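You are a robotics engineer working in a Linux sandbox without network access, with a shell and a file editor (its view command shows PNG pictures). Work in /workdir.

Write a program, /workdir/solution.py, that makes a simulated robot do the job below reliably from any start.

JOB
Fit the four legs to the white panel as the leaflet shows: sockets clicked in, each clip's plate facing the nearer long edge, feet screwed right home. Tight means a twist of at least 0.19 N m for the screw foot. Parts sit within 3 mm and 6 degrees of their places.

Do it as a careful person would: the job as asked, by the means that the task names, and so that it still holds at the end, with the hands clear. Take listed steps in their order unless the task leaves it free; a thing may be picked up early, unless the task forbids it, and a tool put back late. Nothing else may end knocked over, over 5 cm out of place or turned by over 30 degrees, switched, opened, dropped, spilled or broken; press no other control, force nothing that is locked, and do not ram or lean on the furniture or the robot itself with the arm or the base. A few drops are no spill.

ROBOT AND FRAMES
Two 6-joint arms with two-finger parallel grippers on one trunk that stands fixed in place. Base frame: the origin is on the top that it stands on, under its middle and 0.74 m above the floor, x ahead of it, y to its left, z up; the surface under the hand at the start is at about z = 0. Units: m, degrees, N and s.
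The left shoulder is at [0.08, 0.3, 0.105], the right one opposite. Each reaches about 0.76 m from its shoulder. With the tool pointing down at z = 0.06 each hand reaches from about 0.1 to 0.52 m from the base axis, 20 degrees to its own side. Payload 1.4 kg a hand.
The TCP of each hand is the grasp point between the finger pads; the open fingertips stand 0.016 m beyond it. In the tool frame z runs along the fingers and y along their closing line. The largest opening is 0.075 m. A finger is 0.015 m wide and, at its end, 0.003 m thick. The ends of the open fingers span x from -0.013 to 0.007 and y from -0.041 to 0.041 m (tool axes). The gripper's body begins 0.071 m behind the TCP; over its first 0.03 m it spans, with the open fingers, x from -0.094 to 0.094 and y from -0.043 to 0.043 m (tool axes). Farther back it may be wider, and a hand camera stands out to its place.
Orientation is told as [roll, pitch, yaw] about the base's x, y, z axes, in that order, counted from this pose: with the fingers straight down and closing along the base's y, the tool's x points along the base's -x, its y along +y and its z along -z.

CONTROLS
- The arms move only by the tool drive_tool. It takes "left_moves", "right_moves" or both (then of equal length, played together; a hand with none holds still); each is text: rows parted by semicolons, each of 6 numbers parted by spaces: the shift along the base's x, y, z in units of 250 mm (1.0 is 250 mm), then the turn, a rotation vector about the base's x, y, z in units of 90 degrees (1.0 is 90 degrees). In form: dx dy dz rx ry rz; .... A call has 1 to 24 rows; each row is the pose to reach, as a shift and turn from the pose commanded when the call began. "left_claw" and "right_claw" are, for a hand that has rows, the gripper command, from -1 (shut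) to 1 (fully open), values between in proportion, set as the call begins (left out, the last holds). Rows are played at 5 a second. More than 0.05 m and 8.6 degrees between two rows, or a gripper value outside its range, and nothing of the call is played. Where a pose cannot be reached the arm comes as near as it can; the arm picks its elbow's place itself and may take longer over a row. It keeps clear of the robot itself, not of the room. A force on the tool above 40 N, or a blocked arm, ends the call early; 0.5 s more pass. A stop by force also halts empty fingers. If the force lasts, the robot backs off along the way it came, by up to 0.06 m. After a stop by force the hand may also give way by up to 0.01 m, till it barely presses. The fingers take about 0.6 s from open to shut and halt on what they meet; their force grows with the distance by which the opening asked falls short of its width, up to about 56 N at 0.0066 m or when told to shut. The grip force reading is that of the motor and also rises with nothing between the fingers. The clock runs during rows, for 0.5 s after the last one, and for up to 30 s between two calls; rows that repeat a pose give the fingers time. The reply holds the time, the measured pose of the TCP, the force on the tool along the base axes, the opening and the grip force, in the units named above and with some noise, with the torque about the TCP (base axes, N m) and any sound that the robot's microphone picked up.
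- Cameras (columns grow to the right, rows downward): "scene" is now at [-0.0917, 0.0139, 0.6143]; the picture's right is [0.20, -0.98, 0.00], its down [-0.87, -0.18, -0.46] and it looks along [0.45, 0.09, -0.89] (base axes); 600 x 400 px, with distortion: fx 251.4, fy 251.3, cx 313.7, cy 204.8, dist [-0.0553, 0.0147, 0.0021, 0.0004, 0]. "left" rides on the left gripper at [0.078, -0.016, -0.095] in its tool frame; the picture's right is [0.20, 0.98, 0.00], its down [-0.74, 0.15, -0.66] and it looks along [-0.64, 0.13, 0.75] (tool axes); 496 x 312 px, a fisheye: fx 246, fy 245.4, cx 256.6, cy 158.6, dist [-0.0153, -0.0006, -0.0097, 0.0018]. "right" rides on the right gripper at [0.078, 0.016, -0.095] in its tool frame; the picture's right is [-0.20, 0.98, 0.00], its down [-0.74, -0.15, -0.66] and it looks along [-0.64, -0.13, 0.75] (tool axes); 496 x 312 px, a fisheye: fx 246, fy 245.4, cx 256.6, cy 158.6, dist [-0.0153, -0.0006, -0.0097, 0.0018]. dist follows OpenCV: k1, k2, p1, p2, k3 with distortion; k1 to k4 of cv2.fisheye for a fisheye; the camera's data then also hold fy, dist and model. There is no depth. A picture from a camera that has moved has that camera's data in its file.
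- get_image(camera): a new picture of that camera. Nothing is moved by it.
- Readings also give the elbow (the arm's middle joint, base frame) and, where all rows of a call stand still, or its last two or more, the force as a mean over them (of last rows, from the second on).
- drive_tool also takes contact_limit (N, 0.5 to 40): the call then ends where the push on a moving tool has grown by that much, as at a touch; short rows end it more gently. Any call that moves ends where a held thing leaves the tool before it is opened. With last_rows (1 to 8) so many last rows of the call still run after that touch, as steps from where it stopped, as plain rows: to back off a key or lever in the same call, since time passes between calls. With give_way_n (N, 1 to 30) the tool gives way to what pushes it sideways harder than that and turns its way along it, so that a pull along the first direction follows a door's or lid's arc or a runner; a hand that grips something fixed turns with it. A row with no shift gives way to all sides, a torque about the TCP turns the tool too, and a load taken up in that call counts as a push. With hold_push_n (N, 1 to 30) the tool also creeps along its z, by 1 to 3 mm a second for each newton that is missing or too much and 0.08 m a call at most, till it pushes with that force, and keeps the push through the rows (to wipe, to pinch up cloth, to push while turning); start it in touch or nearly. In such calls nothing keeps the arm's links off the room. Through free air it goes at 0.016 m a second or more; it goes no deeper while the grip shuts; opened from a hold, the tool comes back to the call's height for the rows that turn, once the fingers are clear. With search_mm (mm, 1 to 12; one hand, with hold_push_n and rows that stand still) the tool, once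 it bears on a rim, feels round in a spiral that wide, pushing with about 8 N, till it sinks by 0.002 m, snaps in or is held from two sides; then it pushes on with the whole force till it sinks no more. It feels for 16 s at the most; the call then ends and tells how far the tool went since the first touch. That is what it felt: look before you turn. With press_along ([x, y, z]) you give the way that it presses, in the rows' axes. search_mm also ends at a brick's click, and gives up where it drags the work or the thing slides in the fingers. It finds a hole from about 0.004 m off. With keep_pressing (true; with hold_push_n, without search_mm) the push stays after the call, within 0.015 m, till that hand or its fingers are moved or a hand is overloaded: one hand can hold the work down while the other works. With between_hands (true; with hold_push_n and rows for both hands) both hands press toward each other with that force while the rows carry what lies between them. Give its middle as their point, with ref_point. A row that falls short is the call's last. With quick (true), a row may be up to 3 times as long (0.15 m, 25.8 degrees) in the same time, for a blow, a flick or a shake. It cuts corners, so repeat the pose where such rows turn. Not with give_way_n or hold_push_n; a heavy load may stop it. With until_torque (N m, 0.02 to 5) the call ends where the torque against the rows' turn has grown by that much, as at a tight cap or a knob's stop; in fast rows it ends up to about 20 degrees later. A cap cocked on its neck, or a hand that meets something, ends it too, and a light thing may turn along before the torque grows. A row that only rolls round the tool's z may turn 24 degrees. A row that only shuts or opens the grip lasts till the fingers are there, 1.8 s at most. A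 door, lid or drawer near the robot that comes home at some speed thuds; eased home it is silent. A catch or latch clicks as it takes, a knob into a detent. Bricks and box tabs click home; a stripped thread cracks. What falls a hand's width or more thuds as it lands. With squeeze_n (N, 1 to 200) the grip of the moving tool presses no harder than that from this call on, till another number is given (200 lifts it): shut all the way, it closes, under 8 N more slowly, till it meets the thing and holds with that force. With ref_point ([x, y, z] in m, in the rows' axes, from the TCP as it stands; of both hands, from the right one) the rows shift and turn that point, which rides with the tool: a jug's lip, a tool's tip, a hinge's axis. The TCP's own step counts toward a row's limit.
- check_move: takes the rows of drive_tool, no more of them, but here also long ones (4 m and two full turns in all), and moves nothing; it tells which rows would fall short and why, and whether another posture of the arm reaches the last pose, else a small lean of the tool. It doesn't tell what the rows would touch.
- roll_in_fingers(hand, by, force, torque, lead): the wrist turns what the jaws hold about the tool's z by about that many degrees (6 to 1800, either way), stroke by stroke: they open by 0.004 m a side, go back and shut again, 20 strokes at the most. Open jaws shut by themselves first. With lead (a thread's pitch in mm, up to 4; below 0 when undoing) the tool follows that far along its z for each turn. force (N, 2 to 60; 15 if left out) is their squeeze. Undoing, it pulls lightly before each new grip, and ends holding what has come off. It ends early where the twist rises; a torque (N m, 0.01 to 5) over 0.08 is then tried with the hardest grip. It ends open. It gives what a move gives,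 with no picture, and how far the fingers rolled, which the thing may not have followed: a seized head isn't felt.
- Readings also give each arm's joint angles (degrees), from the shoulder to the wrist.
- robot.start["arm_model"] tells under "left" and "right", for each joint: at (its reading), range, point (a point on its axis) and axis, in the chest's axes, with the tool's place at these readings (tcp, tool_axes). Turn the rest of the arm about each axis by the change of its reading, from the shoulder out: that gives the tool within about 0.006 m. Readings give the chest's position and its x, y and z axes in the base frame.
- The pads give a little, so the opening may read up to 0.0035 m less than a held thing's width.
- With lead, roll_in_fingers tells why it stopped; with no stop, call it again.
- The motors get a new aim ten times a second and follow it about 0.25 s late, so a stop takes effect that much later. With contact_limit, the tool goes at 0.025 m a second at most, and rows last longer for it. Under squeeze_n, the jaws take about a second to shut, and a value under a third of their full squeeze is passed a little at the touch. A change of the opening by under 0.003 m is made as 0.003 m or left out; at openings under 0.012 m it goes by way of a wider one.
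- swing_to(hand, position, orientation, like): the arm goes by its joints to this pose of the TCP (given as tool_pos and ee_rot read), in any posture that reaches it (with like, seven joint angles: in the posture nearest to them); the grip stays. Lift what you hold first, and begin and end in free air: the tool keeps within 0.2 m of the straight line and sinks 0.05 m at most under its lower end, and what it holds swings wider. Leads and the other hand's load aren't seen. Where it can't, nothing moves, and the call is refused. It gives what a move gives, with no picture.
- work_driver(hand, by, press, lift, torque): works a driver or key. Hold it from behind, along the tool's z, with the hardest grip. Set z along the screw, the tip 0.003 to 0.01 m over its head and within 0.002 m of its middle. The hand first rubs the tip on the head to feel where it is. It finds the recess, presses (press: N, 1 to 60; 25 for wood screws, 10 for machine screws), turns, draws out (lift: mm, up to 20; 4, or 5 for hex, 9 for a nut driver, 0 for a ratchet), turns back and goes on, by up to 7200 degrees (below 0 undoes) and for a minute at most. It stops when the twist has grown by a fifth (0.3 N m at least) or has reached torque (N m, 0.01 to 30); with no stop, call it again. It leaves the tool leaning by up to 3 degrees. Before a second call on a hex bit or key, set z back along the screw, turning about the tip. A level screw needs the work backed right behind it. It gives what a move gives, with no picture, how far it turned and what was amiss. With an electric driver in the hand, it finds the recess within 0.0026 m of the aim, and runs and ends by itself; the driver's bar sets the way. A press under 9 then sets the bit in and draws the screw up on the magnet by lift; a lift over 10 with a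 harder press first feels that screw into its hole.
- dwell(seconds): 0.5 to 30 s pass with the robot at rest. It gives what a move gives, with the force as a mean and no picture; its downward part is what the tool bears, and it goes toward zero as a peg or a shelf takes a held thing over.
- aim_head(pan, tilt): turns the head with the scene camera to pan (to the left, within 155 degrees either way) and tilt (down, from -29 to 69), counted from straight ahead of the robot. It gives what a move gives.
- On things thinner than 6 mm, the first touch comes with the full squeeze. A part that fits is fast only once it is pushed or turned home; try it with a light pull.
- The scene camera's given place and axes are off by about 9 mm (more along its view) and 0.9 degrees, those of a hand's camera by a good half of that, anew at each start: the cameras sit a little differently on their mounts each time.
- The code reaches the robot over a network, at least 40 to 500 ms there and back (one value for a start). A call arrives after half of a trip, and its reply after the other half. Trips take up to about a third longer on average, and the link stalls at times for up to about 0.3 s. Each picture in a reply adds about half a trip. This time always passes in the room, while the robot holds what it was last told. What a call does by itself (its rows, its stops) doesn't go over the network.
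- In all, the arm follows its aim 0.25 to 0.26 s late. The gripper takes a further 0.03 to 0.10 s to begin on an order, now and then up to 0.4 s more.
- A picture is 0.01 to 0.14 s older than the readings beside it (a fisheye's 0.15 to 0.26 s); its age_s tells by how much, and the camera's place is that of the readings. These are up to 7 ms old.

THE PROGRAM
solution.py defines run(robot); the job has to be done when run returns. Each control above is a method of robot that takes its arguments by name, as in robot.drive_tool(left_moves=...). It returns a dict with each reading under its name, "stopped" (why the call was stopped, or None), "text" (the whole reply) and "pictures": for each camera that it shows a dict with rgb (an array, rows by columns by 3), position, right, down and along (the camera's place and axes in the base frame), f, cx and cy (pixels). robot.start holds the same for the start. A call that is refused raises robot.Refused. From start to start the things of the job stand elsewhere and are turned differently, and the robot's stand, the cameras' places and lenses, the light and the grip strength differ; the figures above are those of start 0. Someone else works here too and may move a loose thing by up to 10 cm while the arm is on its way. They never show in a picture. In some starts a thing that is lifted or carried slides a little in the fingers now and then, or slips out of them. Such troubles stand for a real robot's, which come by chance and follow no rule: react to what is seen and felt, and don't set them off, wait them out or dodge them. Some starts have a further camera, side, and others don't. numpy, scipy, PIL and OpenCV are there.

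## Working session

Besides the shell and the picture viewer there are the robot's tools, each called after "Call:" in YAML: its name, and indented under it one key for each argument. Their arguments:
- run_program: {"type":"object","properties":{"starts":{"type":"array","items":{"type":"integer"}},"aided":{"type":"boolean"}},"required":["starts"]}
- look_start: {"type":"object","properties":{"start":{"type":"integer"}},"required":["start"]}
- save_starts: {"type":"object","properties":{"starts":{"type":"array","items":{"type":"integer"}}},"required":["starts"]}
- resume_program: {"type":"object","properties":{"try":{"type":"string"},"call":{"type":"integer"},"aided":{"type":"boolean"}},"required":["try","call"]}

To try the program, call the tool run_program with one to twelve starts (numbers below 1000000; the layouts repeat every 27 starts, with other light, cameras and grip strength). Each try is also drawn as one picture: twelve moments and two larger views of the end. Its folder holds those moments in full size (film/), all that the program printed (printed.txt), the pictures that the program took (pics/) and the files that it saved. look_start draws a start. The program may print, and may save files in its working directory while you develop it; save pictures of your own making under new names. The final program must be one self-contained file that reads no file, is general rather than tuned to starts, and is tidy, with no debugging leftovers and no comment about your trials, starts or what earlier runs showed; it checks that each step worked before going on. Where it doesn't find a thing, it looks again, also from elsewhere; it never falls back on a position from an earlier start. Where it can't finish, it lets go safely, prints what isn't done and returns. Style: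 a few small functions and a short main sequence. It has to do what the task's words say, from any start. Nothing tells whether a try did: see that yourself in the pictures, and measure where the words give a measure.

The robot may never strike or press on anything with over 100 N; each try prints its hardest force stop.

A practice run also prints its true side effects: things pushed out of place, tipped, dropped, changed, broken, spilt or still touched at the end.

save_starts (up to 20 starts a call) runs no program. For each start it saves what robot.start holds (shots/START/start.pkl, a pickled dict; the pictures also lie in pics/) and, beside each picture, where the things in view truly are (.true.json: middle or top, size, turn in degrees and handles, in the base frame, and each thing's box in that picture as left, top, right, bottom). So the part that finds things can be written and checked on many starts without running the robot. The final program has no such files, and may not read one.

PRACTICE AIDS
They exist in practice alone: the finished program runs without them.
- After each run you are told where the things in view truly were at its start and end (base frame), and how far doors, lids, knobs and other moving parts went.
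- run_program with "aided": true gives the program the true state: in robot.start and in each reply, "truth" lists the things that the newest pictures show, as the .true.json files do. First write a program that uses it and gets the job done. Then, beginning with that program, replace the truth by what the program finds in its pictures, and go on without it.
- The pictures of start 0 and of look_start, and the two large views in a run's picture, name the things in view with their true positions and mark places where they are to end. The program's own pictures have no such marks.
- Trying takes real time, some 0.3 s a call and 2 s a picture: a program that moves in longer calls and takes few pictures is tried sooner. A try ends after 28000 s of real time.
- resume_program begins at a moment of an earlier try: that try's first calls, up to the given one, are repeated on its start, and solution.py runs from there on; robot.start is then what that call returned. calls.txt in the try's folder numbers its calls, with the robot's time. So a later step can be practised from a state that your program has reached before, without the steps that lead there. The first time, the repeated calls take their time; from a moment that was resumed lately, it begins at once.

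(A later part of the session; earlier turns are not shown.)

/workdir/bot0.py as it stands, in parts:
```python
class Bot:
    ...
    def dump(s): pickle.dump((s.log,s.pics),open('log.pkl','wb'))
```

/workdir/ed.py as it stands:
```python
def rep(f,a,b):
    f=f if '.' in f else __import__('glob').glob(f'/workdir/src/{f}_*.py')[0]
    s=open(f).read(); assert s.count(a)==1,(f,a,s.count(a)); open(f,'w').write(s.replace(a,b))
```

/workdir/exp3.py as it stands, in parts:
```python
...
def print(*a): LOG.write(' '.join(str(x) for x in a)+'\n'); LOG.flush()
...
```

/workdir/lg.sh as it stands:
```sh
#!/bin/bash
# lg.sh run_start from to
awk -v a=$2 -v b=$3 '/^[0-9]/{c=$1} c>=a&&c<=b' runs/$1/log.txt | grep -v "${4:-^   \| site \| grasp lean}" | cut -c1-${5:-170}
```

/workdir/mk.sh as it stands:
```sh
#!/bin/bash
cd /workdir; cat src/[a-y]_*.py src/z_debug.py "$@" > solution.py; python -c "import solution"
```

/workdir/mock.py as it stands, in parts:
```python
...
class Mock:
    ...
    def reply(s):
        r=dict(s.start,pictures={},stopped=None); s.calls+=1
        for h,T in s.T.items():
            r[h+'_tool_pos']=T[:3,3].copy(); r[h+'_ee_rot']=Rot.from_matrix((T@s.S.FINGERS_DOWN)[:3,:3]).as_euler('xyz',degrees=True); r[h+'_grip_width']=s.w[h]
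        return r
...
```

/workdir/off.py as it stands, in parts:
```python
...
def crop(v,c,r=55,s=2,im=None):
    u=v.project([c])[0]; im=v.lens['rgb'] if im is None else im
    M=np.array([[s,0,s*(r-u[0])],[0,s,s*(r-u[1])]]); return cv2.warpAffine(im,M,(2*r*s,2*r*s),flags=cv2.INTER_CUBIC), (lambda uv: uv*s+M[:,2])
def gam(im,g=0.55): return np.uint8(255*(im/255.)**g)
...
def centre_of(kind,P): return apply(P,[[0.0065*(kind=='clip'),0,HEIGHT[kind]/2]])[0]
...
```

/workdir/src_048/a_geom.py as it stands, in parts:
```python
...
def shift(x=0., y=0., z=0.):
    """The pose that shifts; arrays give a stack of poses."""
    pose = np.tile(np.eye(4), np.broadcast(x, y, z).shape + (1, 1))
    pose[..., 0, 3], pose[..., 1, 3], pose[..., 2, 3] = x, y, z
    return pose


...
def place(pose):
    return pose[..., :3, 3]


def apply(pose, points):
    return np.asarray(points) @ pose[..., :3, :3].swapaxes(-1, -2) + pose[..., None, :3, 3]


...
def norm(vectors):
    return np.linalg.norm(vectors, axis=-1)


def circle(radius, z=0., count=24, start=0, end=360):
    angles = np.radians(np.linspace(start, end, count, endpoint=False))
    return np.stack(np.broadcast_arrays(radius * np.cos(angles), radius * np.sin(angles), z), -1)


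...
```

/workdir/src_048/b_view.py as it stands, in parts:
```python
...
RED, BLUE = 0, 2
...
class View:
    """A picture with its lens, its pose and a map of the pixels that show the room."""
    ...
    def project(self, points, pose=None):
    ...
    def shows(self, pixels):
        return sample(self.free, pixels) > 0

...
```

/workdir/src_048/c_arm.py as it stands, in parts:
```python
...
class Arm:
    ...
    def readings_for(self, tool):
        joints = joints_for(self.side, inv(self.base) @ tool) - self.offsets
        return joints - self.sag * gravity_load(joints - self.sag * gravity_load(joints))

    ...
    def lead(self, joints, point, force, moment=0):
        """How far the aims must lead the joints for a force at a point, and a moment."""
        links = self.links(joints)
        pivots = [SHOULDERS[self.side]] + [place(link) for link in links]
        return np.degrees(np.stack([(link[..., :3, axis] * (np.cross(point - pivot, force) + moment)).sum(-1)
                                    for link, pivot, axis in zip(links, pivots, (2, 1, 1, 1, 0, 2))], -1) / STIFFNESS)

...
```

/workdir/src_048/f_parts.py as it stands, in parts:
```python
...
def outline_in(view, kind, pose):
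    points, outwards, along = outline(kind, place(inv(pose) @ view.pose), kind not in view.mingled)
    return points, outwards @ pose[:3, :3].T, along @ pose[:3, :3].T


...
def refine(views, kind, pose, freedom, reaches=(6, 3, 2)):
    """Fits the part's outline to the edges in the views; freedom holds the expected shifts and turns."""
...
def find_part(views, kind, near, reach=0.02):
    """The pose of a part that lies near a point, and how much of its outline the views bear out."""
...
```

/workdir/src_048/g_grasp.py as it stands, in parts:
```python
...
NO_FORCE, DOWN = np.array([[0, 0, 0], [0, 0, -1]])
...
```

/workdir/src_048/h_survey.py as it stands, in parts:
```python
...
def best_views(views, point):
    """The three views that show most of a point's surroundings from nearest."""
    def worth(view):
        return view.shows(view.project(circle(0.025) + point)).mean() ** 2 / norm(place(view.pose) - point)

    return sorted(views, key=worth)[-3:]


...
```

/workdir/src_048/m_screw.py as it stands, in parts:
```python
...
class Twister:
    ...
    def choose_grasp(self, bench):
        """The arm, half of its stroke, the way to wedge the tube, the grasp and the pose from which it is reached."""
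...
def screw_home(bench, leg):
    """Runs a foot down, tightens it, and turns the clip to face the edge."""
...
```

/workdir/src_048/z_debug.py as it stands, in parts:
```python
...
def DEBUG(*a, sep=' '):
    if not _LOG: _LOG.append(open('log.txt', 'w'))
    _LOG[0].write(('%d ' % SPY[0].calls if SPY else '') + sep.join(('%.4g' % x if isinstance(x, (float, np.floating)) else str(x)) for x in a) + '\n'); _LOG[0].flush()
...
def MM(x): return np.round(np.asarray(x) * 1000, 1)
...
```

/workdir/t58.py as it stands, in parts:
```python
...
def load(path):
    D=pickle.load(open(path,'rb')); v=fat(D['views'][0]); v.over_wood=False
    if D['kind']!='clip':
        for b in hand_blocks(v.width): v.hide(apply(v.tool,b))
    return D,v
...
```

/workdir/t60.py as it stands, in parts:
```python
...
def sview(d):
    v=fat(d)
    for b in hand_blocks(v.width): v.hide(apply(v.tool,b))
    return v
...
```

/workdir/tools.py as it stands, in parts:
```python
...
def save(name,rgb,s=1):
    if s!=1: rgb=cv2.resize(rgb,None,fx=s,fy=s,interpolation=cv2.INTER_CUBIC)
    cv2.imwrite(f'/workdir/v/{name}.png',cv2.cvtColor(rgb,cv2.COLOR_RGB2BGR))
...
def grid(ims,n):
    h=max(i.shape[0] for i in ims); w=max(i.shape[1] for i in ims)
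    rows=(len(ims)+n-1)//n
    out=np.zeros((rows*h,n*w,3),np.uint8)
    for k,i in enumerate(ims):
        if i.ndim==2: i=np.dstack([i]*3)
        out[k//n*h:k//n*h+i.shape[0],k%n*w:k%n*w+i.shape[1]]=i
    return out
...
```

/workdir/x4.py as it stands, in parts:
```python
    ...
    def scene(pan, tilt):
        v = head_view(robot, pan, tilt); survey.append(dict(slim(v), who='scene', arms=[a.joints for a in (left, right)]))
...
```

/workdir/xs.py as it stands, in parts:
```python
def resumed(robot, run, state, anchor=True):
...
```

```bash
cd /workdir && cat ed.py | head -20; python - <<'EOF'
from ed import rep
rep('c', """FRICTION = np.array""", """MOST_LEAD = np.array([9.4, 9.4, 9.4, 16, 16, 16])  # with a joint's aim farther ahead, the arm may count as blocked
FRICTION = np.array""")
rep('c', """class Arm:
""", """def strain(lead):
    return (abs(lead) / MOST_LEAD).max(-1)


class Arm:
""")
rep('c', """        short = bool(reply['stopped']) or 'out of reach' in reply['text']
""", """        slack = strain(self.aim - self.joints) > 0.85 and norm(self.force) < 14  # a block after the last row is not told
        if slack and not reply['stopped']: DEBUG('!! silent')  # DEBUG
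        short = slack or bool(reply['stopped']) or 'out of reach' in reply['text']
""")
rep('g', """(norm(pressing - joints[0]) / 20) ** 2
""", """(norm(pressing - joints[0]) / 20) ** 2
        awkward += ((strain(pressing - joints[0]) - 1).clip(0) / 0.13) ** 2
""")
rep('m', """        self.arm, self.half, self.wedging_way, self.grasp, self.above = self.choose_grasp(bench)
""", """        self.arm, self.half, self.wedging_way, self.grasp, self.above = self.choose_grasp(bench)
        self.most_push = max(push for push in np.arange(10, 42, 0.5) if push == 10 or self.bears(push))
""")
EOF
sed -n 1,5p src/m_screw.py >/dev/null
```

```text
def rep(f,a,b):
    f=f if '.' in f else __import__('glob').glob(f'/workdir/src/{f}_*.py')[0]
    s=open(f).read(); assert s.count(a)==1,(f,a,s.count(a)); open(f,'w').write(s.replace(a,b))
```

```bash
cd /workdir && python - <<'EOF'
from ed import rep
rep('m', """        self.most_push = max(push for push in np.arange(10, 42, 0.5) if push == 10 or self.bears(push))
""", "")
rep('m', """        joints, self.angle = self.arm.readings_for(feet @ self.grasp), end
""", """        joints, caps, self.angle = self.arm.readings_for(feet @ self.grasp), place(feet @ shift(z=0.031)), end
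        push = min(push, 1 / strain(self.arm.lead(joints, caps, DOWN)).max())
""")
rep('m', "self.arm.lead(joints, place(feet @ shift(z=0.031)), force, moment)", "self.arm.lead(joints, caps, force, moment)")
rep('m', "DEBUG('   tighten', enough, push,", "DEBUG('   tighten', enough, push, (self.arm.aim - self.arm.joints).round(1),")
EOF
grep -n "CHECKPOINT\|screw risk" runs/048_start34[789]/log.txt | grep -B1 "screw risk" | grep -v "^--" | cut -c1-150 | head -50; cat t74.py
```

```text
runs/048_start347/log.txt:330:966 CHECKPOINT
runs/048_start347/log.txt:331:966 screw risk 1.283 left half 60 way 0 lean 5 [-51.  15.  83.  74.  -4. -18.]
runs/048_start347/log.txt:368:1150 CHECKPOINT
runs/048_start347/log.txt:369:1150 screw risk 1.315 left half 60 way 0 lean 25 [-38.  18.  81.  53.  -5.  -4.]
runs/048_start347/log.txt:392:1356 CHECKPOINT
runs/048_start347/log.txt:393:1356 screw risk 1.315 left half 60 way 0 lean 25 [-38.  18.  81.  53.  -5.  -4.]
runs/048_start347/log.txt:400:1459 CHECKPOINT
runs/048_start347/log.txt:401:1459 screw risk 1.315 left half 60 way 0 lean 25 [-38.  18.  81.  53.  -5.  -4.]
runs/048_start347/log.txt:408:1561 CHECKPOINT
runs/048_start347/log.txt:409:1561 screw risk 1.315 left half 60 way 0 lean 25 [-38.  18.  81.  53.  -5.  -4.]
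runs/048_start347/log.txt:416:1665 CHECKPOINT
runs/048_start347/log.txt:417:1665 screw risk 1.315 left half 60 way 0 lean 25 [-38.  18.  81.  53.  -5.  -4.]
runs/048_start348/log.txt:322:939 CHECKPOINT
runs/048_start348/log.txt:323:939 screw risk 1.437 right half 60 way 0 lean 10 [56. 19. 77. 71.  2. 14.]
runs/048_start348/log.txt:360:1128 CHECKPOINT
runs/048_start348/log.txt:361:1128 screw risk 0.9036 left half 60 way 0 lean 20 [-16.   8.  93.  58.   1.  -3.]
runs/048_start348/log.txt:413:1446 CHECKPOINT
runs/048_start348/log.txt:414:1446 screw risk 1.463 right half 60 way 0 lean 25 [42. 25. 71. 56.  0. -0.]
runs/048_start348/log.txt:431:1624 CHECKPOINT
runs/048_start348/log.txt:432:1624 screw risk 1.463 right half 60 way 0 lean 25 [42. 25. 71. 56.  0. -0.]
runs/048_start348/log.txt:438:1731 CHECKPOINT
runs/048_start348/log.txt:439:1731 screw risk 1.463 right half 60 way 0 lean 25 [42. 25. 71. 56.  0. -0.]
runs/048_start348/log.txt:445:1835 CHECKPOINT
runs/048_start348/log.txt:446:1835 screw risk 1.463 right half 60 way 0 lean 25 [42. 25. 71. 56.  0. -0.]
runs/048_start348/log.txt:452:1941 CHECKPOINT
runs/048_start348/log.txt:453:1941 screw risk 1.463 right half 60 way 0 lean 25 [42. 25. 71. 56.  0. -0.]
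runs/048_start348/log.txt:461:2063 CHECKPOINT
runs/048_start348/log.txt:462:2063 screw risk 1.463 right half 60 way 0 lean 25 [42. 25. 71. 56.  0. -0.]
runs/048_start349/log.txt:344:1041 CHECKPOINT
runs/048_start349/log.txt:345:1041 screw risk 0.91 left half 60 way 0 lean 20 [-7.  4. 97. 56.  3. -1.]
runs/048_start349/log.txt:385:1242 CHECKPOINT
runs/048_start349/log.txt:386:1242 screw risk 1.238 left half 60 way 0 lean 5 [-49.  14.  85.  73.   2. -22.]
runs/048_start349/log.txt:431:1475 CHECKPOINT
runs/048_start349/log.txt:432:1475 screw risk 1.2 left half 60 way 0 lean 25 [-36.  17.  83.  52.   0.  -9.]
runs/048_start349/log.txt:449:1665 CHECKPOINT
runs/048_start349/log.txt:450:1665 screw risk 1.2 left half 60 way 0 lean 25 [-36.  17.  83.  52.   0.  -9.]
runs/048_start349/log.txt:489:1788 CHECKPOINT
runs/048_start349/log.txt:490:1788 screw risk 1.574 left half 60 way 0 lean 0 [-12.  -6. 107.  76.   3.  -5.]
from t67 import *
import json
def panels():
    out={}
    for n in range(27):
        p=pickle.load(open(f'shots/{n}/start.pkl','rb'))['pictures']['scene']
        r=find_panel(View(p,given_pose(p)))
        if r is None: print('none',n)
        else: out[n]=dict(centre=place(r),yaw=yaw_of(r))
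    return out
def one(a):
    n,t,f=a
    b=bench_of(f); yaw=(t['yaw']+45)%90-45
    b.panel=shift(t['centre'][0],t['centre'][1],PANEL_TOP)@turn(z=yaw); b.fixed=panel_blocks(b.panel); b.loose=[]
    b.legs=[{k:Part(k,seat_of(b,k,leg)) for k in KINDS} for leg in range(4)]
    out=[]
    for leg in range(4):
        log=[]; S.DEBUG=lambda *a,**k: log.append(a)
        try:
            h=Twister(b,leg); arm=h.arm
            feet=h.foot(np.array([22,0,-22]),6,h.wedging_way); q=arm.readings_for(feet@h.grasp)
            F,M=[[10.5,0,-36],[0,.21,0]]@(h.hole@turn(z=h.wedging_way))[:3,:3].T
            q=q+arm.lead(q,place(feet@shift(z=.031)),F,M)
            out.append('%s%d r%.1f w%d L%d room %.0f gap %.0f'%(arm.side[0],h.half,log[0][2],h.wedging_way,log[0][9],joint_room(q).min(),1000*self_gap(arm,q,0.051).min()))
        except Failed as e: out.append('FAIL')
    return '%2d %s %5.1f | '%(n,place(b.panel)[:2].round(3),yaw)+' | '.join(out[2:])
if __name__=='__main__':
    P=panels(); fs=[sorted(glob.glob(d+'/state_*.pkl'))[0] for d in sorted(glob.glob('runs/044_start*'))]
    for l in Pool(2).map(one,[(n,t,fs[n%12]) for n,t in P.items()]): print(l)
```

```bash
cd /workdir && cat > x26.py <<'EOF'
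@guarded
def run(robot):
    import os
    here = int(os.getcwd().split('_start')[-1].split('_')[0])
    bench = resumed(robot, '048', {344: 1277, 347: 1150, 348: 1446, 349: 1475}[here])
    leg = [leg for leg, parts in enumerate(bench.legs) if 'foot' in parts and leg not in bench.finished][0]
    try:
        screw_home(bench, leg)
    except Failed as e:
        DEBUG('FAILED', e)
EOF
./mk.sh xs.py x26.py
```

```text
(no output)
```

Call:
resume_program:
  try: "048_start344"
  call: 1277
  aided: true

```text
start 344: the program ran to its end; ended at 1693 s after 150 calls; force stops 0; side effects: none; picture: runs/053_start344/film.png
truly, at the start (base frame, m): leg tube middle [0.216, 0.331, 0.048], turned -8.0 degrees; plinth clip middle [0.259, -0.095, 0.035], turned -90.0 degrees; leg tube middle [0.411, 0.411, 0.048], turned 6.0 degrees; plinth clip middle [0.259, -0.17, 0.035], turned -90.0 degrees; leg tube middle [0.335, 0.713, 0.048], turned 110.0 degrees; plinth clip middle [0.259, -0.245, 0.035], turned -90.0 degrees; leg tube middle [0.411, 0.645, 0.048], turned -113.0 degrees; plinth clip middle [0.321, -0.307, 0.035], turned 180.0 degrees; leg socket middle [0.307, 0.351, 0.033], turned 130.0 degrees; screw foot middle [0.371, -0.016, 0.019], turned 99.0 degrees; leg socket middle [0.171, 0.469, 0.02], turned -106.0 degrees; screw foot middle [0.223, -0.388, 0.019], turned -67.0 degrees; leg socket middle [0.17, 0.579, 0.02], turned 116.0 degrees; screw foot middle [0.429, -0.342, 0.019], turned 52.0 degrees; leg socket middle [0.232, 0.682, 0.021], turned -176.0 degrees; screw foot middle [0.151, -0.107, 0.019], turned -12.0 degrees
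truly, at the end (base frame, m): leg tube middle [0.265, 0.25, 0.071], turned -59.0 degrees; plinth clip middle [0.258, 0.25, 0.055], turned -84.0 degrees; leg tube middle [0.265, 0.05, 0.07], turned -48.0 degrees; plinth clip middle [0.259, 0.05, 0.055], turned -90.0 degrees; leg tube middle [0.405, 0.05, 0.07], turned 72.0 degrees; plinth clip middle [0.411, 0.251, 0.055], turned 97.0 degrees; leg tube middle [0.404, 0.25, 0.071], turned -164.0 degrees; plinth clip middle [0.411, 0.05, 0.055], turned 88.0 degrees; leg socket middle [0.265, 0.25, 0.026], turned 148.0 degrees; screw foot middle [0.371, -0.016, 0.019], turned 99.0 degrees; leg socket middle [0.405, 0.25, 0.026], turned 172.0 degrees; screw foot middle [0.223, -0.388, 0.019], turned -67.0 degrees; leg socket middle [0.265, 0.05, 0.026], turned -17.0 degrees; screw foot middle [0.405, 0.05, 0.114], turned 157.0 degrees; leg socket middle [0.405, 0.05, 0.026], turned 27.0 degrees; screw foot middle [0.265, 0.05, 0.114], turned 37.0 degrees
```

Call:
resume_program:
  try: "048_start348"
  call: 1446
  aided: true

```text
start 348: the program ran to its end; ended at 2078 s after 206 calls; force stops 0; side effects: none; picture: runs/054_start348/film.png
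truly, at the start (base frame, m): leg tube middle [0.527, 0.322, 0.048], turned 89.0 degrees; plinth clip middle [0.26, -0.147, 0.035], turned -95.0 degrees; leg tube middle [0.121, 0.159, 0.048], turned 11.0 degrees; plinth clip middle [0.259, -0.22, 0.035], turned -90.0 degrees; leg tube middle [0.181, 0.652, 0.048], turned -176.0 degrees; plinth clip middle [0.328, -0.259, 0.035], turned -177.0 degrees; leg tube middle [0.087, 0.516, 0.048], turned 100.0 degrees; plinth clip middle [0.283, -0.395, 0.037], turned 177.0 degrees; leg socket middle [0.166, 0.332, 0.02], turned -84.0 degrees; screw foot middle [0.138, 0.026, 0.019], turned -53.0 degrees; leg socket middle [0.165, 0.451, 0.02], turned 168.0 degrees; screw foot middle [0.427, -0.068, 0.019], turned 48.0 degrees; leg socket middle [0.265, 0.495, 0.034], turned -90.0 degrees; screw foot middle [0.286, -0.468, 0.019], turned -158.0 degrees; leg socket middle [0.415, 0.516, 0.022], turned 101.0 degrees; screw foot middle [0.413, -0.386, 0.02], turned 91.0 degrees
truly, at the end (base frame, m): leg tube middle [0.265, 0.199, 0.071], turned 54.0 degrees; plinth clip middle [0.26, 0.198, 0.055], turned -83.0 degrees; leg tube middle [0.405, 0.0, 0.07], turned 61.0 degrees; plinth clip middle [0.258, 0.0, 0.055], turned -89.0 degrees; leg tube middle [0.405, 0.2, 0.07], turned 90.0 degrees; plinth clip middle [0.411, 0.0, 0.055], turned 90.0 degrees; leg tube middle [0.265, 0.0, 0.071], turned 5.0 degrees; plinth clip middle [0.411, 0.2, 0.055], turned 89.0 degrees; leg socket middle [0.265, 0.0, 0.026], turned -124.0 degrees; screw foot middle [0.405, 0.2, 0.114], turned 2.0 degrees; leg socket middle [0.405, 0.2, 0.026], turned 59.0 degrees; screw foot middle [0.405, 0.0, 0.114], turned 38.0 degrees; leg socket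 middle [0.265, 0.2, 0.026], turned -163.0 degrees; screw foot middle [0.265, 0.0, 0.114], turned -13.0 degrees; leg socket middle [0.405, 0.0, 0.026], turned 63.0 degrees; leaflet middle [0.631, 0.033, 0.133], turned -89.0 degrees
```

```bash
cd /workdir && grep -hv " stroke" runs/053_start344/log.txt runs/054_start348/log.txt | cut -c1-260
```

```text
1277 screw risk 2.43 left half 60 way 0 lean 25 [-38.  19.  80.  54.  -5.  -5.]
1379    tighten 0.25 42 [ 1.5  9.7  4.1 -1.2 -7.2  4.8] 0.1927 [0.11 0.13 0.23 0.17 0.2  0.22 0.16 0.16 0.16 0.22 0.23] [-7.4  0.5 30.5] [ -1.3   2.  -13.8] c -3/3 f -178/7 s 29/1 t 94/7 z 0.115 rel 88
1380    pressed [ 0.5 -0.4 30.2]
1396    tighten 0.24 42 [ 1.3  9.6  4.8 -0.8 -5.9  4.5] 0.2522 [0.18 0.28 0.21 0.26 0.25 0.25 0.26] [-7.8  0.4 29.2] [ 2.  -0.  -8.2] c -6/3 f 154/7 s 26/1 t 70/7 z 0.115 rel 84
1397    pressed [ 1.   0.6 29.1]
1405   clip 0.4545 -4.509 [0.8 0.4 0.2] c -6/0 f 152/0 s 26/0 t 68/0 z 0.114 rel 84
1413    turn -2.254 5.5 -0.1625 [ 1.9 -0.4  8.7] c -4/1 f 156/6 s 27/0 t 71/6 z 0.115 rel 85
1414    pressed [-1.1  0.5 27.5]
1422   clip 0.4452 -0.6301 [-0.7 -0.3 -0.2] c -3/0 f 157/0 s 27/0 t 72/0 z 0.114 rel 85
1446 screw risk 3.944 right half 60 way 0 lean 25 [43. 26. 70. 57.  5. 10.]
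1552    tighten 0.25 42 [-1.2  9.4  4.2 -1.5  5.3  1.5] 0.2066 [0.09 0.16 0.15 0.18 0.11 0.2  0.21 0.2  0.2  0.25 0.19] [-5.4 -0.4 28.7] [  3.8  -3.2 -12.5] c 2/6 f 62/7 s 68/2 t 82/7 z 0.115 rel 340
1553    pressed [ 0.7  0.8 27.6]
1572    tighten 0.24 42 [-1.2  8.6  5.7 -2.5  5.5  1.6] 0.2432 [0.14 0.19 0.21 0.23 0.26 0.26 0.17 0.22 0.21 0.3  0.29] [-7.2 -1.3 27. ] [  4.1  -2.4 -14. ] c -5/5 f 18/7 s 62/2 t 42/7 z 0.115 rel 336
1573    pressed [ 1.1  0.8 28. ]
1581   clip 0.472 -5.33 [ 0.9 -0.2  0.6] c -5/0 f 16/0 s 62/0 t 40/0 z 0.114 rel 336
1589    turn -2.665 5.5 -0.07884 [ 1.6  0.5 10.4] c -5/0 f 20/5 s 62/0 t 44/5 z 0.115 rel 336
1590    pressed [ 0.   0.3 24.6]
1598   clip 0.459 -5.411 [ 0.1 -1.1  0.4] c -5/0 f 22/0 s 62/0 t 45/0 z 0.114 rel 337
1605    turn -2.706 5.9 -0.08252 [ 1.2  1.1 11.1] c -5/0 f 25/5 s 62/0 t 49/5 z 0.115 rel 336
1606    pressed [-0.1 -0.1 26.8]
1614   clip 0.4629 -4.975 [-0.1 -0.7  0.5] c -5/0 f 27/0 s 62/0 t 50/0 z 0.114 rel 337
1622    turn -2.488 6.3 -0.1345 [2.4 2.  9.7] c -5/0 f 30/6 s 62/0 t 54/5 z 0.115 rel 336
1623    pressed [ 0.4  0.4 26.1]
1631   clip 0.451 -6.101 [-0.3 -0.7  0.6] c -5/0 f 32/0 s 62/0 t 55/0 z 0.114 rel 337
1638    turn -3.051 6.7 -0.1116 [0.4 0.5 9.3] c -2/1 f 36/6 s 63/0 t 60/6 z 0.115 rel 336
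1639    pressed [-0.6  0.1 26.3]
1647   clip 0.3882 -1.429 [ 0.2 -0.7  0.4] c 0/0 f 38/0 s 63/0 t 61/0 z 0.114 rel 337
```

```bash
cd /workdir && sed -i 's/MOST_LEAD = np.array(\[9.4, 9.4, 9.4,/MOST_LEAD = np.array([9.2, 9.2, 9.2,/' src/c_arm.py && ./mk.sh && ./lg.sh 048_start324 100 900 "push\|hop\|fits\|load\|site tube\|site clip\|site foot" 170 | grep -v "^   tube\|^   clip\|^   foot" | head -70; cat t79.py; cat t60.py
```

```text
158 leaflet 1.585 -16 [0.6488 0.0374 0.    ]
158 site socket 0.7386 {'socket': 0.74, 'foot': 0.6} [0.277 0.625 0.034] tilt 1 | ok off [12  5  0] tilt 0 yaw -90
158 site socket 0.7174 {'foot': 0.73, 'socket': 0.72} [0.18  0.424 0.019] tilt 2 | ok off [11  4 -1] tilt 0 yaw 172
158 site socket 0.7225 {'socket': 0.72, 'foot': 0.58} [0.367 0.475 0.034] tilt 1 | ok off [10  2  0] tilt 0 yaw 44
158 site socket 0.4113 {'socket': 0.41} [0.302 0.332 0.022] tilt 29 | ok off [9 3 2] tilt 29 yaw -53
158 survey
   socket [0.277 0.625 0.034] tilt 1 | ok off [12  5  0] tilt 0 yaw -90
   socket [0.18  0.424 0.019] tilt 2 | ok off [11  4 -1] tilt 0 yaw 172
   socket [0.367 0.475 0.034] tilt 1 | ok off [10  2  0] tilt 0 yaw 44
   socket [0.302 0.332 0.022] tilt 29 | ok off [9 3 2] tilt 29 yaw -53
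159 CHECKPOINT
159 move socket leg 3 risk 1.547 left [0.3674 0.4751 0.0344] direct
161   grasp lean 10 risk 1.547 [30. 21. 95. 57.  1. -5.]
164   look 0.7528 [0.367 0.475 0.034] tilt 0 | ok off [10  2  0] tilt 0 yaw 44
164   grasp lean 10 risk 1.607 [31. 20. 96. 56.  2. -5.]
167   look 0.7506 [0.368 0.475 0.034] tilt 1 | ok off [10  2  0] tilt 0 yaw 44
167   grasp lean 10 risk 1.587 [31. 21. 96. 56.  2. -5.]
170   look 0.7468 [0.368 0.475 0.034] tilt 0 | ok off [11  2  0] tilt 0 yaw 44
170   grasp lean 10 risk 1.597 [31. 20. 96. 56.  2. -5.]
175   shut [-0.1 -0.4  0.2] [ 0.3 -0.1 -0.9] 38.1
180   carry risk 1.618 [-11. -11. 121.  62.   3.  -3.]
183   mouth 0.8436 [ 0.1 -0.1 -0.1]
198 !! drive_tool  heard: snap
208   fitted 0.7518 [ 0.4 -0.   0.4] [-0.2  0.4  0. ] [0.274 0.252 0.026] tilt 0 | ok off [9 2 0] tilt 0 yaw 0
209 CHECKPOINT
209 move socket leg 2 risk 1.654 left [0.2767 0.6249 0.0337] direct
210   grasp lean 15 risk 1.654 [57. 24. 91. 53.  3.  1.]
213   look 0.7555 [0.277 0.624 0.034] tilt 0 | ok off [12  4  0] tilt 0 yaw -90
213   grasp lean 15 risk 1.702 [57. 23. 92. 52.  3.  1.]
216   look 0.7618 [0.277 0.624 0.034] tilt 0 | ok off [12  4  0] tilt 0 yaw -90
216   grasp lean 15 risk 1.689 [57. 23. 92. 52.  3.  1.]
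219   look 0.7588 [0.277 0.624 0.034] tilt 0 | ok off [12  4  0] tilt 0 yaw -90
219   grasp lean 15 risk 1.706 [57. 22. 93. 51.  3.  1.]
229   shut [0.5 0.1 0.2] [0.2 0.1 0.1] 38.5
234   carry risk 1.603 [-48.   7. 104.  56.   4.   0.]
237   mouth 0.6697 [-0.3 -1.   0.1]
253 !! drive_tool  heard: snap
263   fitted 0.7909 [ 0.2 -1.6  1.1] [-0.4 -0.6 -0. ] [0.27  0.051 0.027] tilt 1 | ok off [5 1 1] tilt 1 yaw 167
264 CHECKPOINT
264 move socket leg 1 risk 1.873 left [0.1796 0.4244 0.0191] direct
265   grasp lean 10 risk 1.873 [ 48. -21. 141.  51.  -2. -27.]
268   look 0.7719 [0.178 0.425 0.021] tilt 0 | ok off [9 5 1] tilt 0 yaw 172
268   grasp lean 10 risk 1.946 [ 49. -19. 139.  53.  -2. -26.]
271   look 0.7552 [0.178 0.425 0.021] tilt 0 | ok off [9 5 1] tilt 0 yaw 172
271   grasp lean 10 risk 1.84 [ 49. -19. 139.  53.  -2. -26.]
274   look 0.737 [0.178 0.425 0.021] tilt 0 | ok off [9 5 1] tilt 0 yaw 172
274   grasp lean 10 risk 1.852 [ 49. -19. 139.  53.  -2. -26.]
279   shut [ 0.3  0.3 -0.6] [ 0.6 -0.  -0.7] 38.1
284   carry risk 1.666 [-7. 20. 88. 65.  3.  1.]
287   mouth 0.6493 [ 0.2  0.6 -1.2]
301 !! drive_tool  heard: snap
311   fitted 0.7811 [0.1 0.8 0.3] [0.3 1.2 0. ] [0.414 0.251 0.026] tilt 1 | ok off [9 1 0] tilt 1 yaw 88
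312 CHECKPOINT
312 move socket leg 0 risk 5.418 left [0.3018 0.3316 0.0221] direct
313   grasp lean 15 risk 5.418 [ 26.   9. 119.  58.  19. -29.]
316   look 0.3757 [0.301 0.33  0.021] tilt 32 | ok off [8 1 1] tilt 29 yaw -53
316   grasp lean 20 risk 5.761 [ 26.   7. 121.  56.  19. -30.]
319   look 0.3589 [0.302 0.33  0.023] tilt 34 | ok off [9 0 2] tilt 29 yaw -53
319   grasp lean 20 risk 6.401 [ 27.   6. 122.  55.  22. -29.]
322   look 0.3581 [0.301 0.33  0.023] tilt 32 | ok off [8 1 3] tilt 29 yaw -53
322 FAILED a socket is no longer where it was
416 site socket 0.4094 {'socket': 0.41, 'foot': 0.4} [0.303 0.332 0.022] tilt 27 | ok off [10  3  2] tilt 29 yaw -53
416 survey
   socket [0.303 0.332 0.022] tilt 27 | ok off [10  3  2] tilt 29 yaw -53
417 CHECKPOINT
417 move socket leg 0 risk 8.338 left [0.3026 0.3323 0.0218] direct
419   grasp lean 30 risk 8.338 [ 21.  -7. 132.  44.  10. -38.]
422   look 0.3383 [0.297 0.327 0.035] tilt 27 | ok off [ 4 -2 15] tilt 29 yaw -53
422   grasp lean 30 risk 4.529 [ 21. -13. 134.  45.  11. -40.]
425   look 0.3325 [0.295 0.325 0.037] tilt 27 | ok off [ 2 -4 17] tilt 29 yaw -53
from t60 import *
D=pickle.load(open('runs/044_start305/shot_1483_pick.pkl','rb')); V=[sview(d) for d in D['views']]
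ims=[]
for v in V:
    im,f=crop(v,centre_of('foot',D['pose']),110,2); im=gam(im,0.7); px=v.project(apply(D['pose'],outline_in(v,'foot',D['pose'])[0]))
    for q,ok in zip(f(px),v.shows(px)): cv2.circle(im,tuple(np.int32(q.round())),1*int(ok),(255,0,0),-1)
    ims.append(im)
tools.save('a',tools.grid(ims,3),1)
from off import *
S.DEBUG=lambda *a,**k:None
def sview(d):
    v=fat(d)
    for b in hand_blocks(v.width): v.hide(apply(v.tool,b))
    return v
if __name__=='__main__':
    ims=[]
    D=pickle.load(open('runs/038_start235/shot_258_lost.pkl','rb')); v=sview(D['views'][0])
    P,s=find_part([v],'socket',centre_of('socket',D['pose'])); print(s)
    im,f=crop(v,centre_of('socket',P),85,2); im=gam(im,0.7); px=v.project(apply(P,outline_in(v,'socket',P)[0]))
    for q,ok in zip(f(px),v.shows(px)): cv2.circle(im,tuple(np.int32(q.round())),1*int(ok),(255,0,0),-1)
    ims.append(im)
    D=pickle.load(open('runs/038_start296/survey_700.pkl','rb')); V=[sview(d) for d in D['views']]
    print([(t['name'],t['centre'],t['tilt']) for t in D['truth'] if 'tube' in t['name']])
    c=np.array([0.092,0.501,0.048])
    for v in best_views(V,c): ims.append(gam(crop(v,c,85,2)[0],0.7)); print(find_part([v],'tube',c,0.012)[1])
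    print(find_part(best_views(V,c),'tube',c,0.012)[1])
    wood, black, grey, white = sum(colours(view, 0.035) for view in V)
    share=cv2.GaussianBlur(black / (black + 2 * wood + white + 0.5), (0, 0), 2)
    i=np.unravel_index(norm(MAP-c[:2]).argmin(),share.shape); print(share[i[0]-4:i[0]+5:2,i[1]-4:i[1]+5:2].round(2))
    ims.append(np.uint8(share*255)); 
    print(peaks(share,0.3,TABLE))
    tools.save('a',tools.grid(ims,3),1.2)
```

```bash
cd /workdir && cat > t89.py <<'EOF'
from t60 import *
D=pickle.load(open('runs/048_start324/shot_322_lost.pkl','rb')); V=[sview(d) for d in D['views']]
ims=[]
def draw(v,P,kind='socket',r=90,z=2.2):
    im,f=crop(v,centre_of(kind,P),r,z); im=gam(im,0.6); px=v.project(apply(P,outline_in(v,kind,P)[0]))
    for q,ok in zip(f(px),v.shows(px)): cv2.circle(im,tuple(np.int32(q.round())),1*int(ok),(255,0,0),-1)
    return im
for v in V: ims.append(draw(v,D['pose']))
E=pickle.load(open('runs/048_start324/survey_158.pkl','rb')); W=[sview(d) for d in E['views']]
for v in best_views(W,centre_of('socket',D['pose'])): ims.append(draw(v,D['pose'],r=60,z=3.3))
tools.save('a',tools.grid(ims,3),1)
print(E['panel'][:3,3])
EOF
python t89.py
```

```text
Traceback (most recent call last):
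  File "/workdir/t89.py", line 8, in <module>
    for v in V: ims.append(draw(v,D['pose']))
                           ~~~~^^^^^^^^^^^^^
  File "/workdir/t89.py", line 5, in draw
    im,f=crop(v,centre_of(kind,P),r,z); im=gam(im,0.6); px=v.project(apply(P,outline_in(v,kind,P)[0]))
         ~~~~^^^^^^^^^^^^^^^^^^^^^^^^^
  File "/workdir/off.py", line 19, in crop
    M=np.array([[s,0,s*(r-u[0])],[0,s,s*(r-u[1])]]); return cv2.warpAffine(im,M,(2*r*s,2*r*s),flags=cv2.INTER_CUBIC), (lambda uv: uv*s+M[:,2])
                                                            ~~~~~~~~~~~~~~^^^^^^^^^^^^^^^^^^^^^^^^^^^^^^^^^^^^^^^^^^
cv2.error: OpenCV(4.12.0) :-1: error: (-5:Bad argument) in function 'warpAffine'
> Overload resolution failed:
>  - Can't parse 'dsize'. Sequence item with index 0 has a wrong type
>  - Can't parse 'dsize'. Sequence item with index 0 has a wrong type
```

View /workdir/v/a.png

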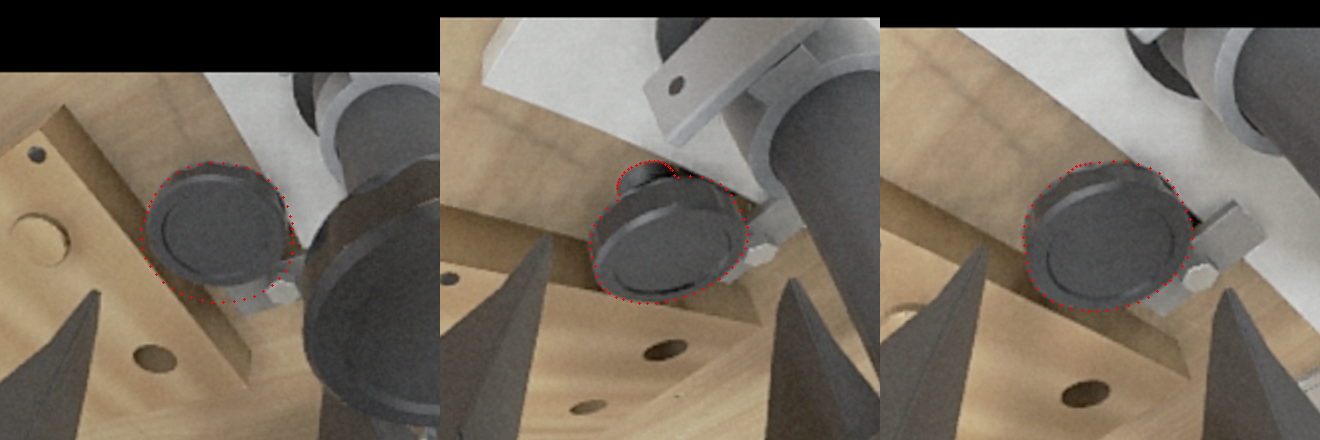

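```bash
cd /workdir && sed -i 's/r=90,z=2.2/r=100,z=2/; s/r=60,z=3.3/r=50,z=4/' t89.py && python t89.py
```

```text
[0.3417 0.1513 0.018 ]
```

View /workdir/v/a.png

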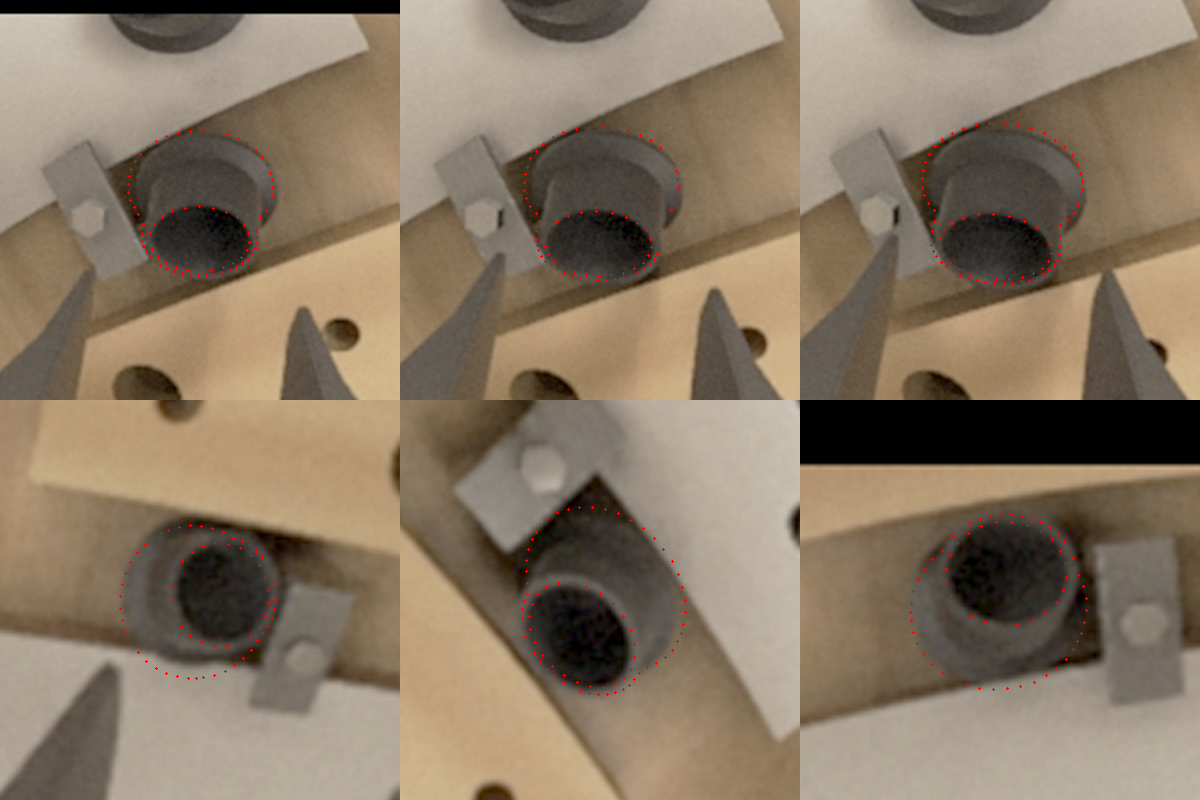

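```bash
cd /workdir && python - <<'EOF'
import json,glob
for f in sorted(glob.glob('shots/0/pics/*scene.true.json'))[:1]:
    D=json.load(open(f)); T=D if isinstance(D,list) else D.get('things',D)
    for t in T:
        if 'socket' in t['name']: print(t.get('centre') or t, t.get('tilt'))
EOF
ls runs/048_start324/pics | head -5; cat t81.py; ls runs/*/shot_*_lost.pkl | wc -l; ls runs/04[48]*/shot_*_pick.pkl | wc -l; sed -n 1,30p off.py
```

```text
[0.293, 0.329, 0.02] 29
[0.357, 0.473, 0.034] 0
[0.265, 0.62, 0.034] 0
000_left.json
000_left.png
000_right.json
000_right.png
000_scene.json
import glob,re,sys,numpy as np,collections
L=collections.defaultdict(list); K=collections.defaultdict(list); M=collections.defaultdict(list); F=collections.defaultdict(list)
for d in sorted(glob.glob(f'runs/{sys.argv[1]}_start*')):
    for l in open(d+'/log.txt'):
        w=l.split()
        if len(w)<3 or l[0]==' ': continue
        tag=d.split('start')[1]+':'+w[0]
        if w[1]=='move': kind=w[2]; n=0
        if w[1]=='fits': L[kind].append((max(float(w[2]),float(w[3])),tag))
        if w[1]=='look':
            n+=1
            if n==3: K[kind].append((float(w[2]),tag))
        if w[1]=='mouth': M[kind].append((float(w[2]),tag))
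        if w[1]=='fitted': F[kind].append((float(w[2]),tag))
for name,D in ('load',L),('look3',K),('mouth',M),('fitted',F):
    for k,v in D.items():
        v.sort(); print(name,k,len(v),np.percentile([x[0] for x in v],[10,50]).round(2),' '.join('%.2f@%s'%x for x in v[:5]))
18
418
import solution as S, numpy as np, pickle, tools, cv2
from solution import *
S.DEBUG=print
def fat(d):
    v=View(d['lens'],d['pose']); v.__dict__.update({k:x for k,x in d.items() if k not in('rgb','free')}); return v
class R0:
    start=tools.load(0)
def arm_of(side): return Arm(R0,side)
def data(run):
    D=pickle.load(open(f'runs/{run}/data.pkl','rb')); A={}
    for h,c in D['cal'].items():
        a=A[h]=arm_of(h); a.offsets,a.sag,a.base,a.mount=c
    D['arms']=A
    for k in('close','survey'):
        D[k]=[A[d['who']].locate(fat(d)) if d['who'] in A else fat(d) for d in D[k]]
    return D
def crop(v,c,r=55,s=2,im=None):
    u=v.project([c])[0]; im=v.lens['rgb'] if im is None else im
    M=np.array([[s,0,s*(r-u[0])],[0,s,s*(r-u[1])]]); return cv2.warpAffine(im,M,(2*r*s,2*r*s),flags=cv2.INTER_CUBIC), (lambda uv: uv*s+M[:,2])
def gam(im,g=0.55): return np.uint8(255*(im/255.)**g)
def tilt_of(P): return np.degrees(np.arccos(np.clip(P[2,2],-1,1)))
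def centre_of(kind,P): return apply(P,[[0.0065*(kind=='clip'),0,HEIGHT[kind]/2]])[0]
def drawfit(v,kind,P,r=55,s=2):
    im,f=crop(v,centre_of(kind,P),r,s); im=gam(im,0.7)
    pts=outline_in(v,kind,P)[0]
    for u in f(v.project(apply(P,pts))): cv2.circle(im,tuple(np.int32(u.round())),1,(255,0,0),-1)
    return im
def groups(D):
    G={}
    for v in D['close']: G.setdefault(tuple(v.truth['centre']),[]).append(v)
```

```bash
cd /workdir && cat > t90.py <<'EOF'
from t60 import *
import glob, sys
from multiprocessing import Pool
plain=View.rise
def both(self,dark,light,channel):
    if channel!=RED: return plain(self,dark,light,channel)
    (red,level),(blue,_)=plain(self,dark,light,RED),plain(self,dark,light,BLUE)
    return red+np.clip(-blue,0,CAP),level
def measure(V,kind,near,reach=0.02):
    global CAP
    out=[]
    for mode in 0,15,999,'m':
        View.rise=plain
        for v in V: v.mingled=()
        if mode=='m':
            for v in V: v.mingled=[kind]
        elif mode: CAP=mode; View.rise=both
        P,s=find_part(V,kind,near,reach); out.append((s,P))
    return out
def one(f):
    D=pickle.load(open(f,'rb')); kind=D['kind']
    if kind=='clip': return None
    V=[sview(d) for d in D['views']]; c=centre_of(kind,D['pose']); rng=np.random.default_rng(len(f)+D['call'])
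    pos=measure(V,kind,c)
    T=np.array([t['centre'] for t in D['truth'] if t['name'] in ('leg socket','leg tube','screw foot')])
    neg=None
    for _ in range(100):
        p=c+np.r_[rng.uniform(-.09,.09,2),0]
        if norm((T-p)[:,:2]).min()>0.06 and V[-1].shows(V[-1].project(circle(0.02)+p)).mean()>0.8: neg=measure(V,kind,p); break
    return f,kind,[s for s,_ in pos],[norm(centre_of(kind,P)-c)*1000 for _,P in pos],neg and [s for s,_ in neg]
if __name__=='__main__':
    fs=sorted(glob.glob('runs/04[48]*/shot_*_pick.pkl'))[::3]+sorted(glob.glob('runs/048_start324/shot_*_lost.pkl'))
    R=[r for r in Pool(2).map(one,fs) if r]
    pickle.dump(R,open('t90.pkl','wb'))
    for r in R:
        if 'lost' in r[0]: print(r[0][5:],np.round(r[2],2),np.round(r[3],1))
    for kind in 'socket','tube','foot':
        Q=[r for r in R if r[1]==kind and 'pick' in r[0]]
        print(kind,len(Q)); P=np.sort([r[2] for r in Q],0); N=-np.sort([-np.array(r[4]) for r in Q if r[4]],0); E=-np.sort([-np.array(r[3]) for r in Q],0)
        for m in range(4): print('   pos',P[[0,1,2,len(P)//2],m].round(2),'neg',N[[0,1,2,len(N)//2],m].round(2),'moved',E[[0,1,2,len(E)//2],m].round(1))
EOF
time python t90.py
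```

```text
048_start324/shot_322_lost.pkl [0.36 0.4  0.4  0.51] [1.4 1.6 1.6 2.3]
048_start324/shot_428_lost.pkl [0.33 0.33 0.33 0.37] [ 1.2  1.8  1.8 12.1]
048_start324/shot_618_lost.pkl [0.32 0.32 0.32 0.32] [1.1 3.7 3.7 2.4]
socket 36
   pos [0.4  0.6  0.65 0.72] neg [0.3  0.29 0.28 0.15] moved [1.5 0.6 0.2 0. ]
   pos [0.4  0.61 0.65 0.73] neg [0.3  0.29 0.27 0.16] moved [1.7 0.6 0.5 0. ]
   pos [0.4  0.61 0.65 0.73] neg [0.3  0.29 0.27 0.16] moved [1.7 0.6 0.5 0. ]
   pos [0.42 0.59 0.6  0.72] neg [0.3  0.3  0.29 0.19] moved [11.8  2.2  1.2  0.1]
tube 27
   pos [0.61 0.7  0.73 0.83] neg [0.25 0.25 0.22 0.05] moved [0.9 0.1 0.1 0. ]
   pos [0.67 0.7  0.73 0.83] neg [0.25 0.25 0.22 0.06] moved [1.8 1.  0.8 0.1]
   pos [0.66 0.7  0.73 0.83] neg [0.25 0.25 0.22 0.08] moved [1.9 1.5 1.2 0.1]
   pos [0.58 0.63 0.65 0.73] neg [0.32 0.29 0.28 0.17] moved [3.  2.5 2.4 0.8]
foot 32
   pos [0.46 0.55 0.56 0.83] neg [0.29 0.28 0.28 0.16] moved [3.4 0.1 0.1 0. ]
   pos [0.46 0.57 0.6  0.85] neg [0.3  0.3  0.3  0.16] moved [3.4 1.5 0.2 0. ]
   pos [0.46 0.57 0.6  0.85] neg [0.3  0.3  0.3  0.16] moved [3.4 1.5 0.2 0. ]
   pos [0.32 0.45 0.58 0.84] neg [0.4  0.37 0.36 0.2 ] moved [35.6  1.2  0.9  0. ]
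real	1m28.337s
user	2m41.425s
sys	0m0.388s
```

```bash
cd /workdir && cat > t91.py <<'EOF'
from t60 import *
ims=[]
def draw(v,P,kind='socket',r=100,z=2):
    im,f=crop(v,centre_of(kind,P),r,z); im=gam(im,0.6); px=v.project(apply(P,outline_in(v,kind,P)[0]))
    for q,ok in zip(f(px),v.shows(px)): cv2.circle(im,tuple(np.int32(q.round())),1*int(ok),(255,0,0),-1)
    return im
P0=pickle.load(open('runs/048_start324/shot_322_lost.pkl','rb'))['pose']
for n in 428,618:
    D=pickle.load(open(f'runs/048_start324/shot_{n}_lost.pkl','rb')); V=[sview(d) for d in D['views']]
    P,s=refine(V,'socket',P0,[.002]*3+[3,3,0],(3,2)); print(len(V),s,MM(centre_of('socket',P)-centre_of('socket',P0)),MM(centre_of('socket',D['pose'])-centre_of('socket',P0)))
    ims+=[draw(V[-1],D['pose']),draw(V[-1],P)]
tools.save('a',tools.grid(ims,4),0.8)
EOF
python t91.py; ./lg.sh 048_start324 425 1000 "push\|hop\|fits\|load\|site tube\|site clip\|site foot" 150 | grep -v "^   tube\|^   clip\|^   foot" | head -32
```

```text
3 0.4332110951774565 [-0.1  1.8 -2.7] [-6.2 -4.8 14.1]
2 0.35362773899043315 [-0.6  1.  -1.9] [ 2.1 -1.5  1.9]
425   look 0.3325 [0.295 0.325 0.037] tilt 27 | ok off [ 2 -4 17] tilt 29 yaw -53
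425   grasp lean 30 risk 4.436 [ 21. -13. 134.  46.  11. -40.]
428   look 0.3288 [0.296 0.325 0.036] tilt 27 | ok off [ 3 -4 16] tilt 29 yaw -53
428 FAILED a socket is no longer where it was
513 survey
514 CHECKPOINT
514 FAILED no socket can be got to its place
609 site socket 0.4349 {'socket': 0.43, 'foot': 0.4} [0.302 0.331 0.022] tilt 30 | ok off [9 2 2] tilt 29 yaw -53
609 survey
   socket [0.302 0.331 0.022] tilt 30 | ok off [9 2 2] tilt 29 yaw -53
610 CHECKPOINT
610 move socket leg 0 risk 9.571 left [0.3024 0.3313 0.0219] direct
612   grasp lean 10 risk 9.571 [ 28.  14. 115.  62.  22. -26.]
615   look 0.3412 [0.304 0.328 0.024] tilt 37 | ok off [11 -1  4] tilt 29 yaw -53
615   grasp lean 10 risk 10.3 [ 33.  14. 119.  63.  26. -50.]
618   look 0.3188 [0.304 0.329 0.022] tilt 36 | ok off [11  0  2] tilt 29 yaw -53
618 FAILED a socket is no longer where it was
709 survey
710 CHECKPOINT
710 FAILED no socket can be got to its place
805 survey
806 CHECKPOINT
806 FAILED no socket can be got to its place
```

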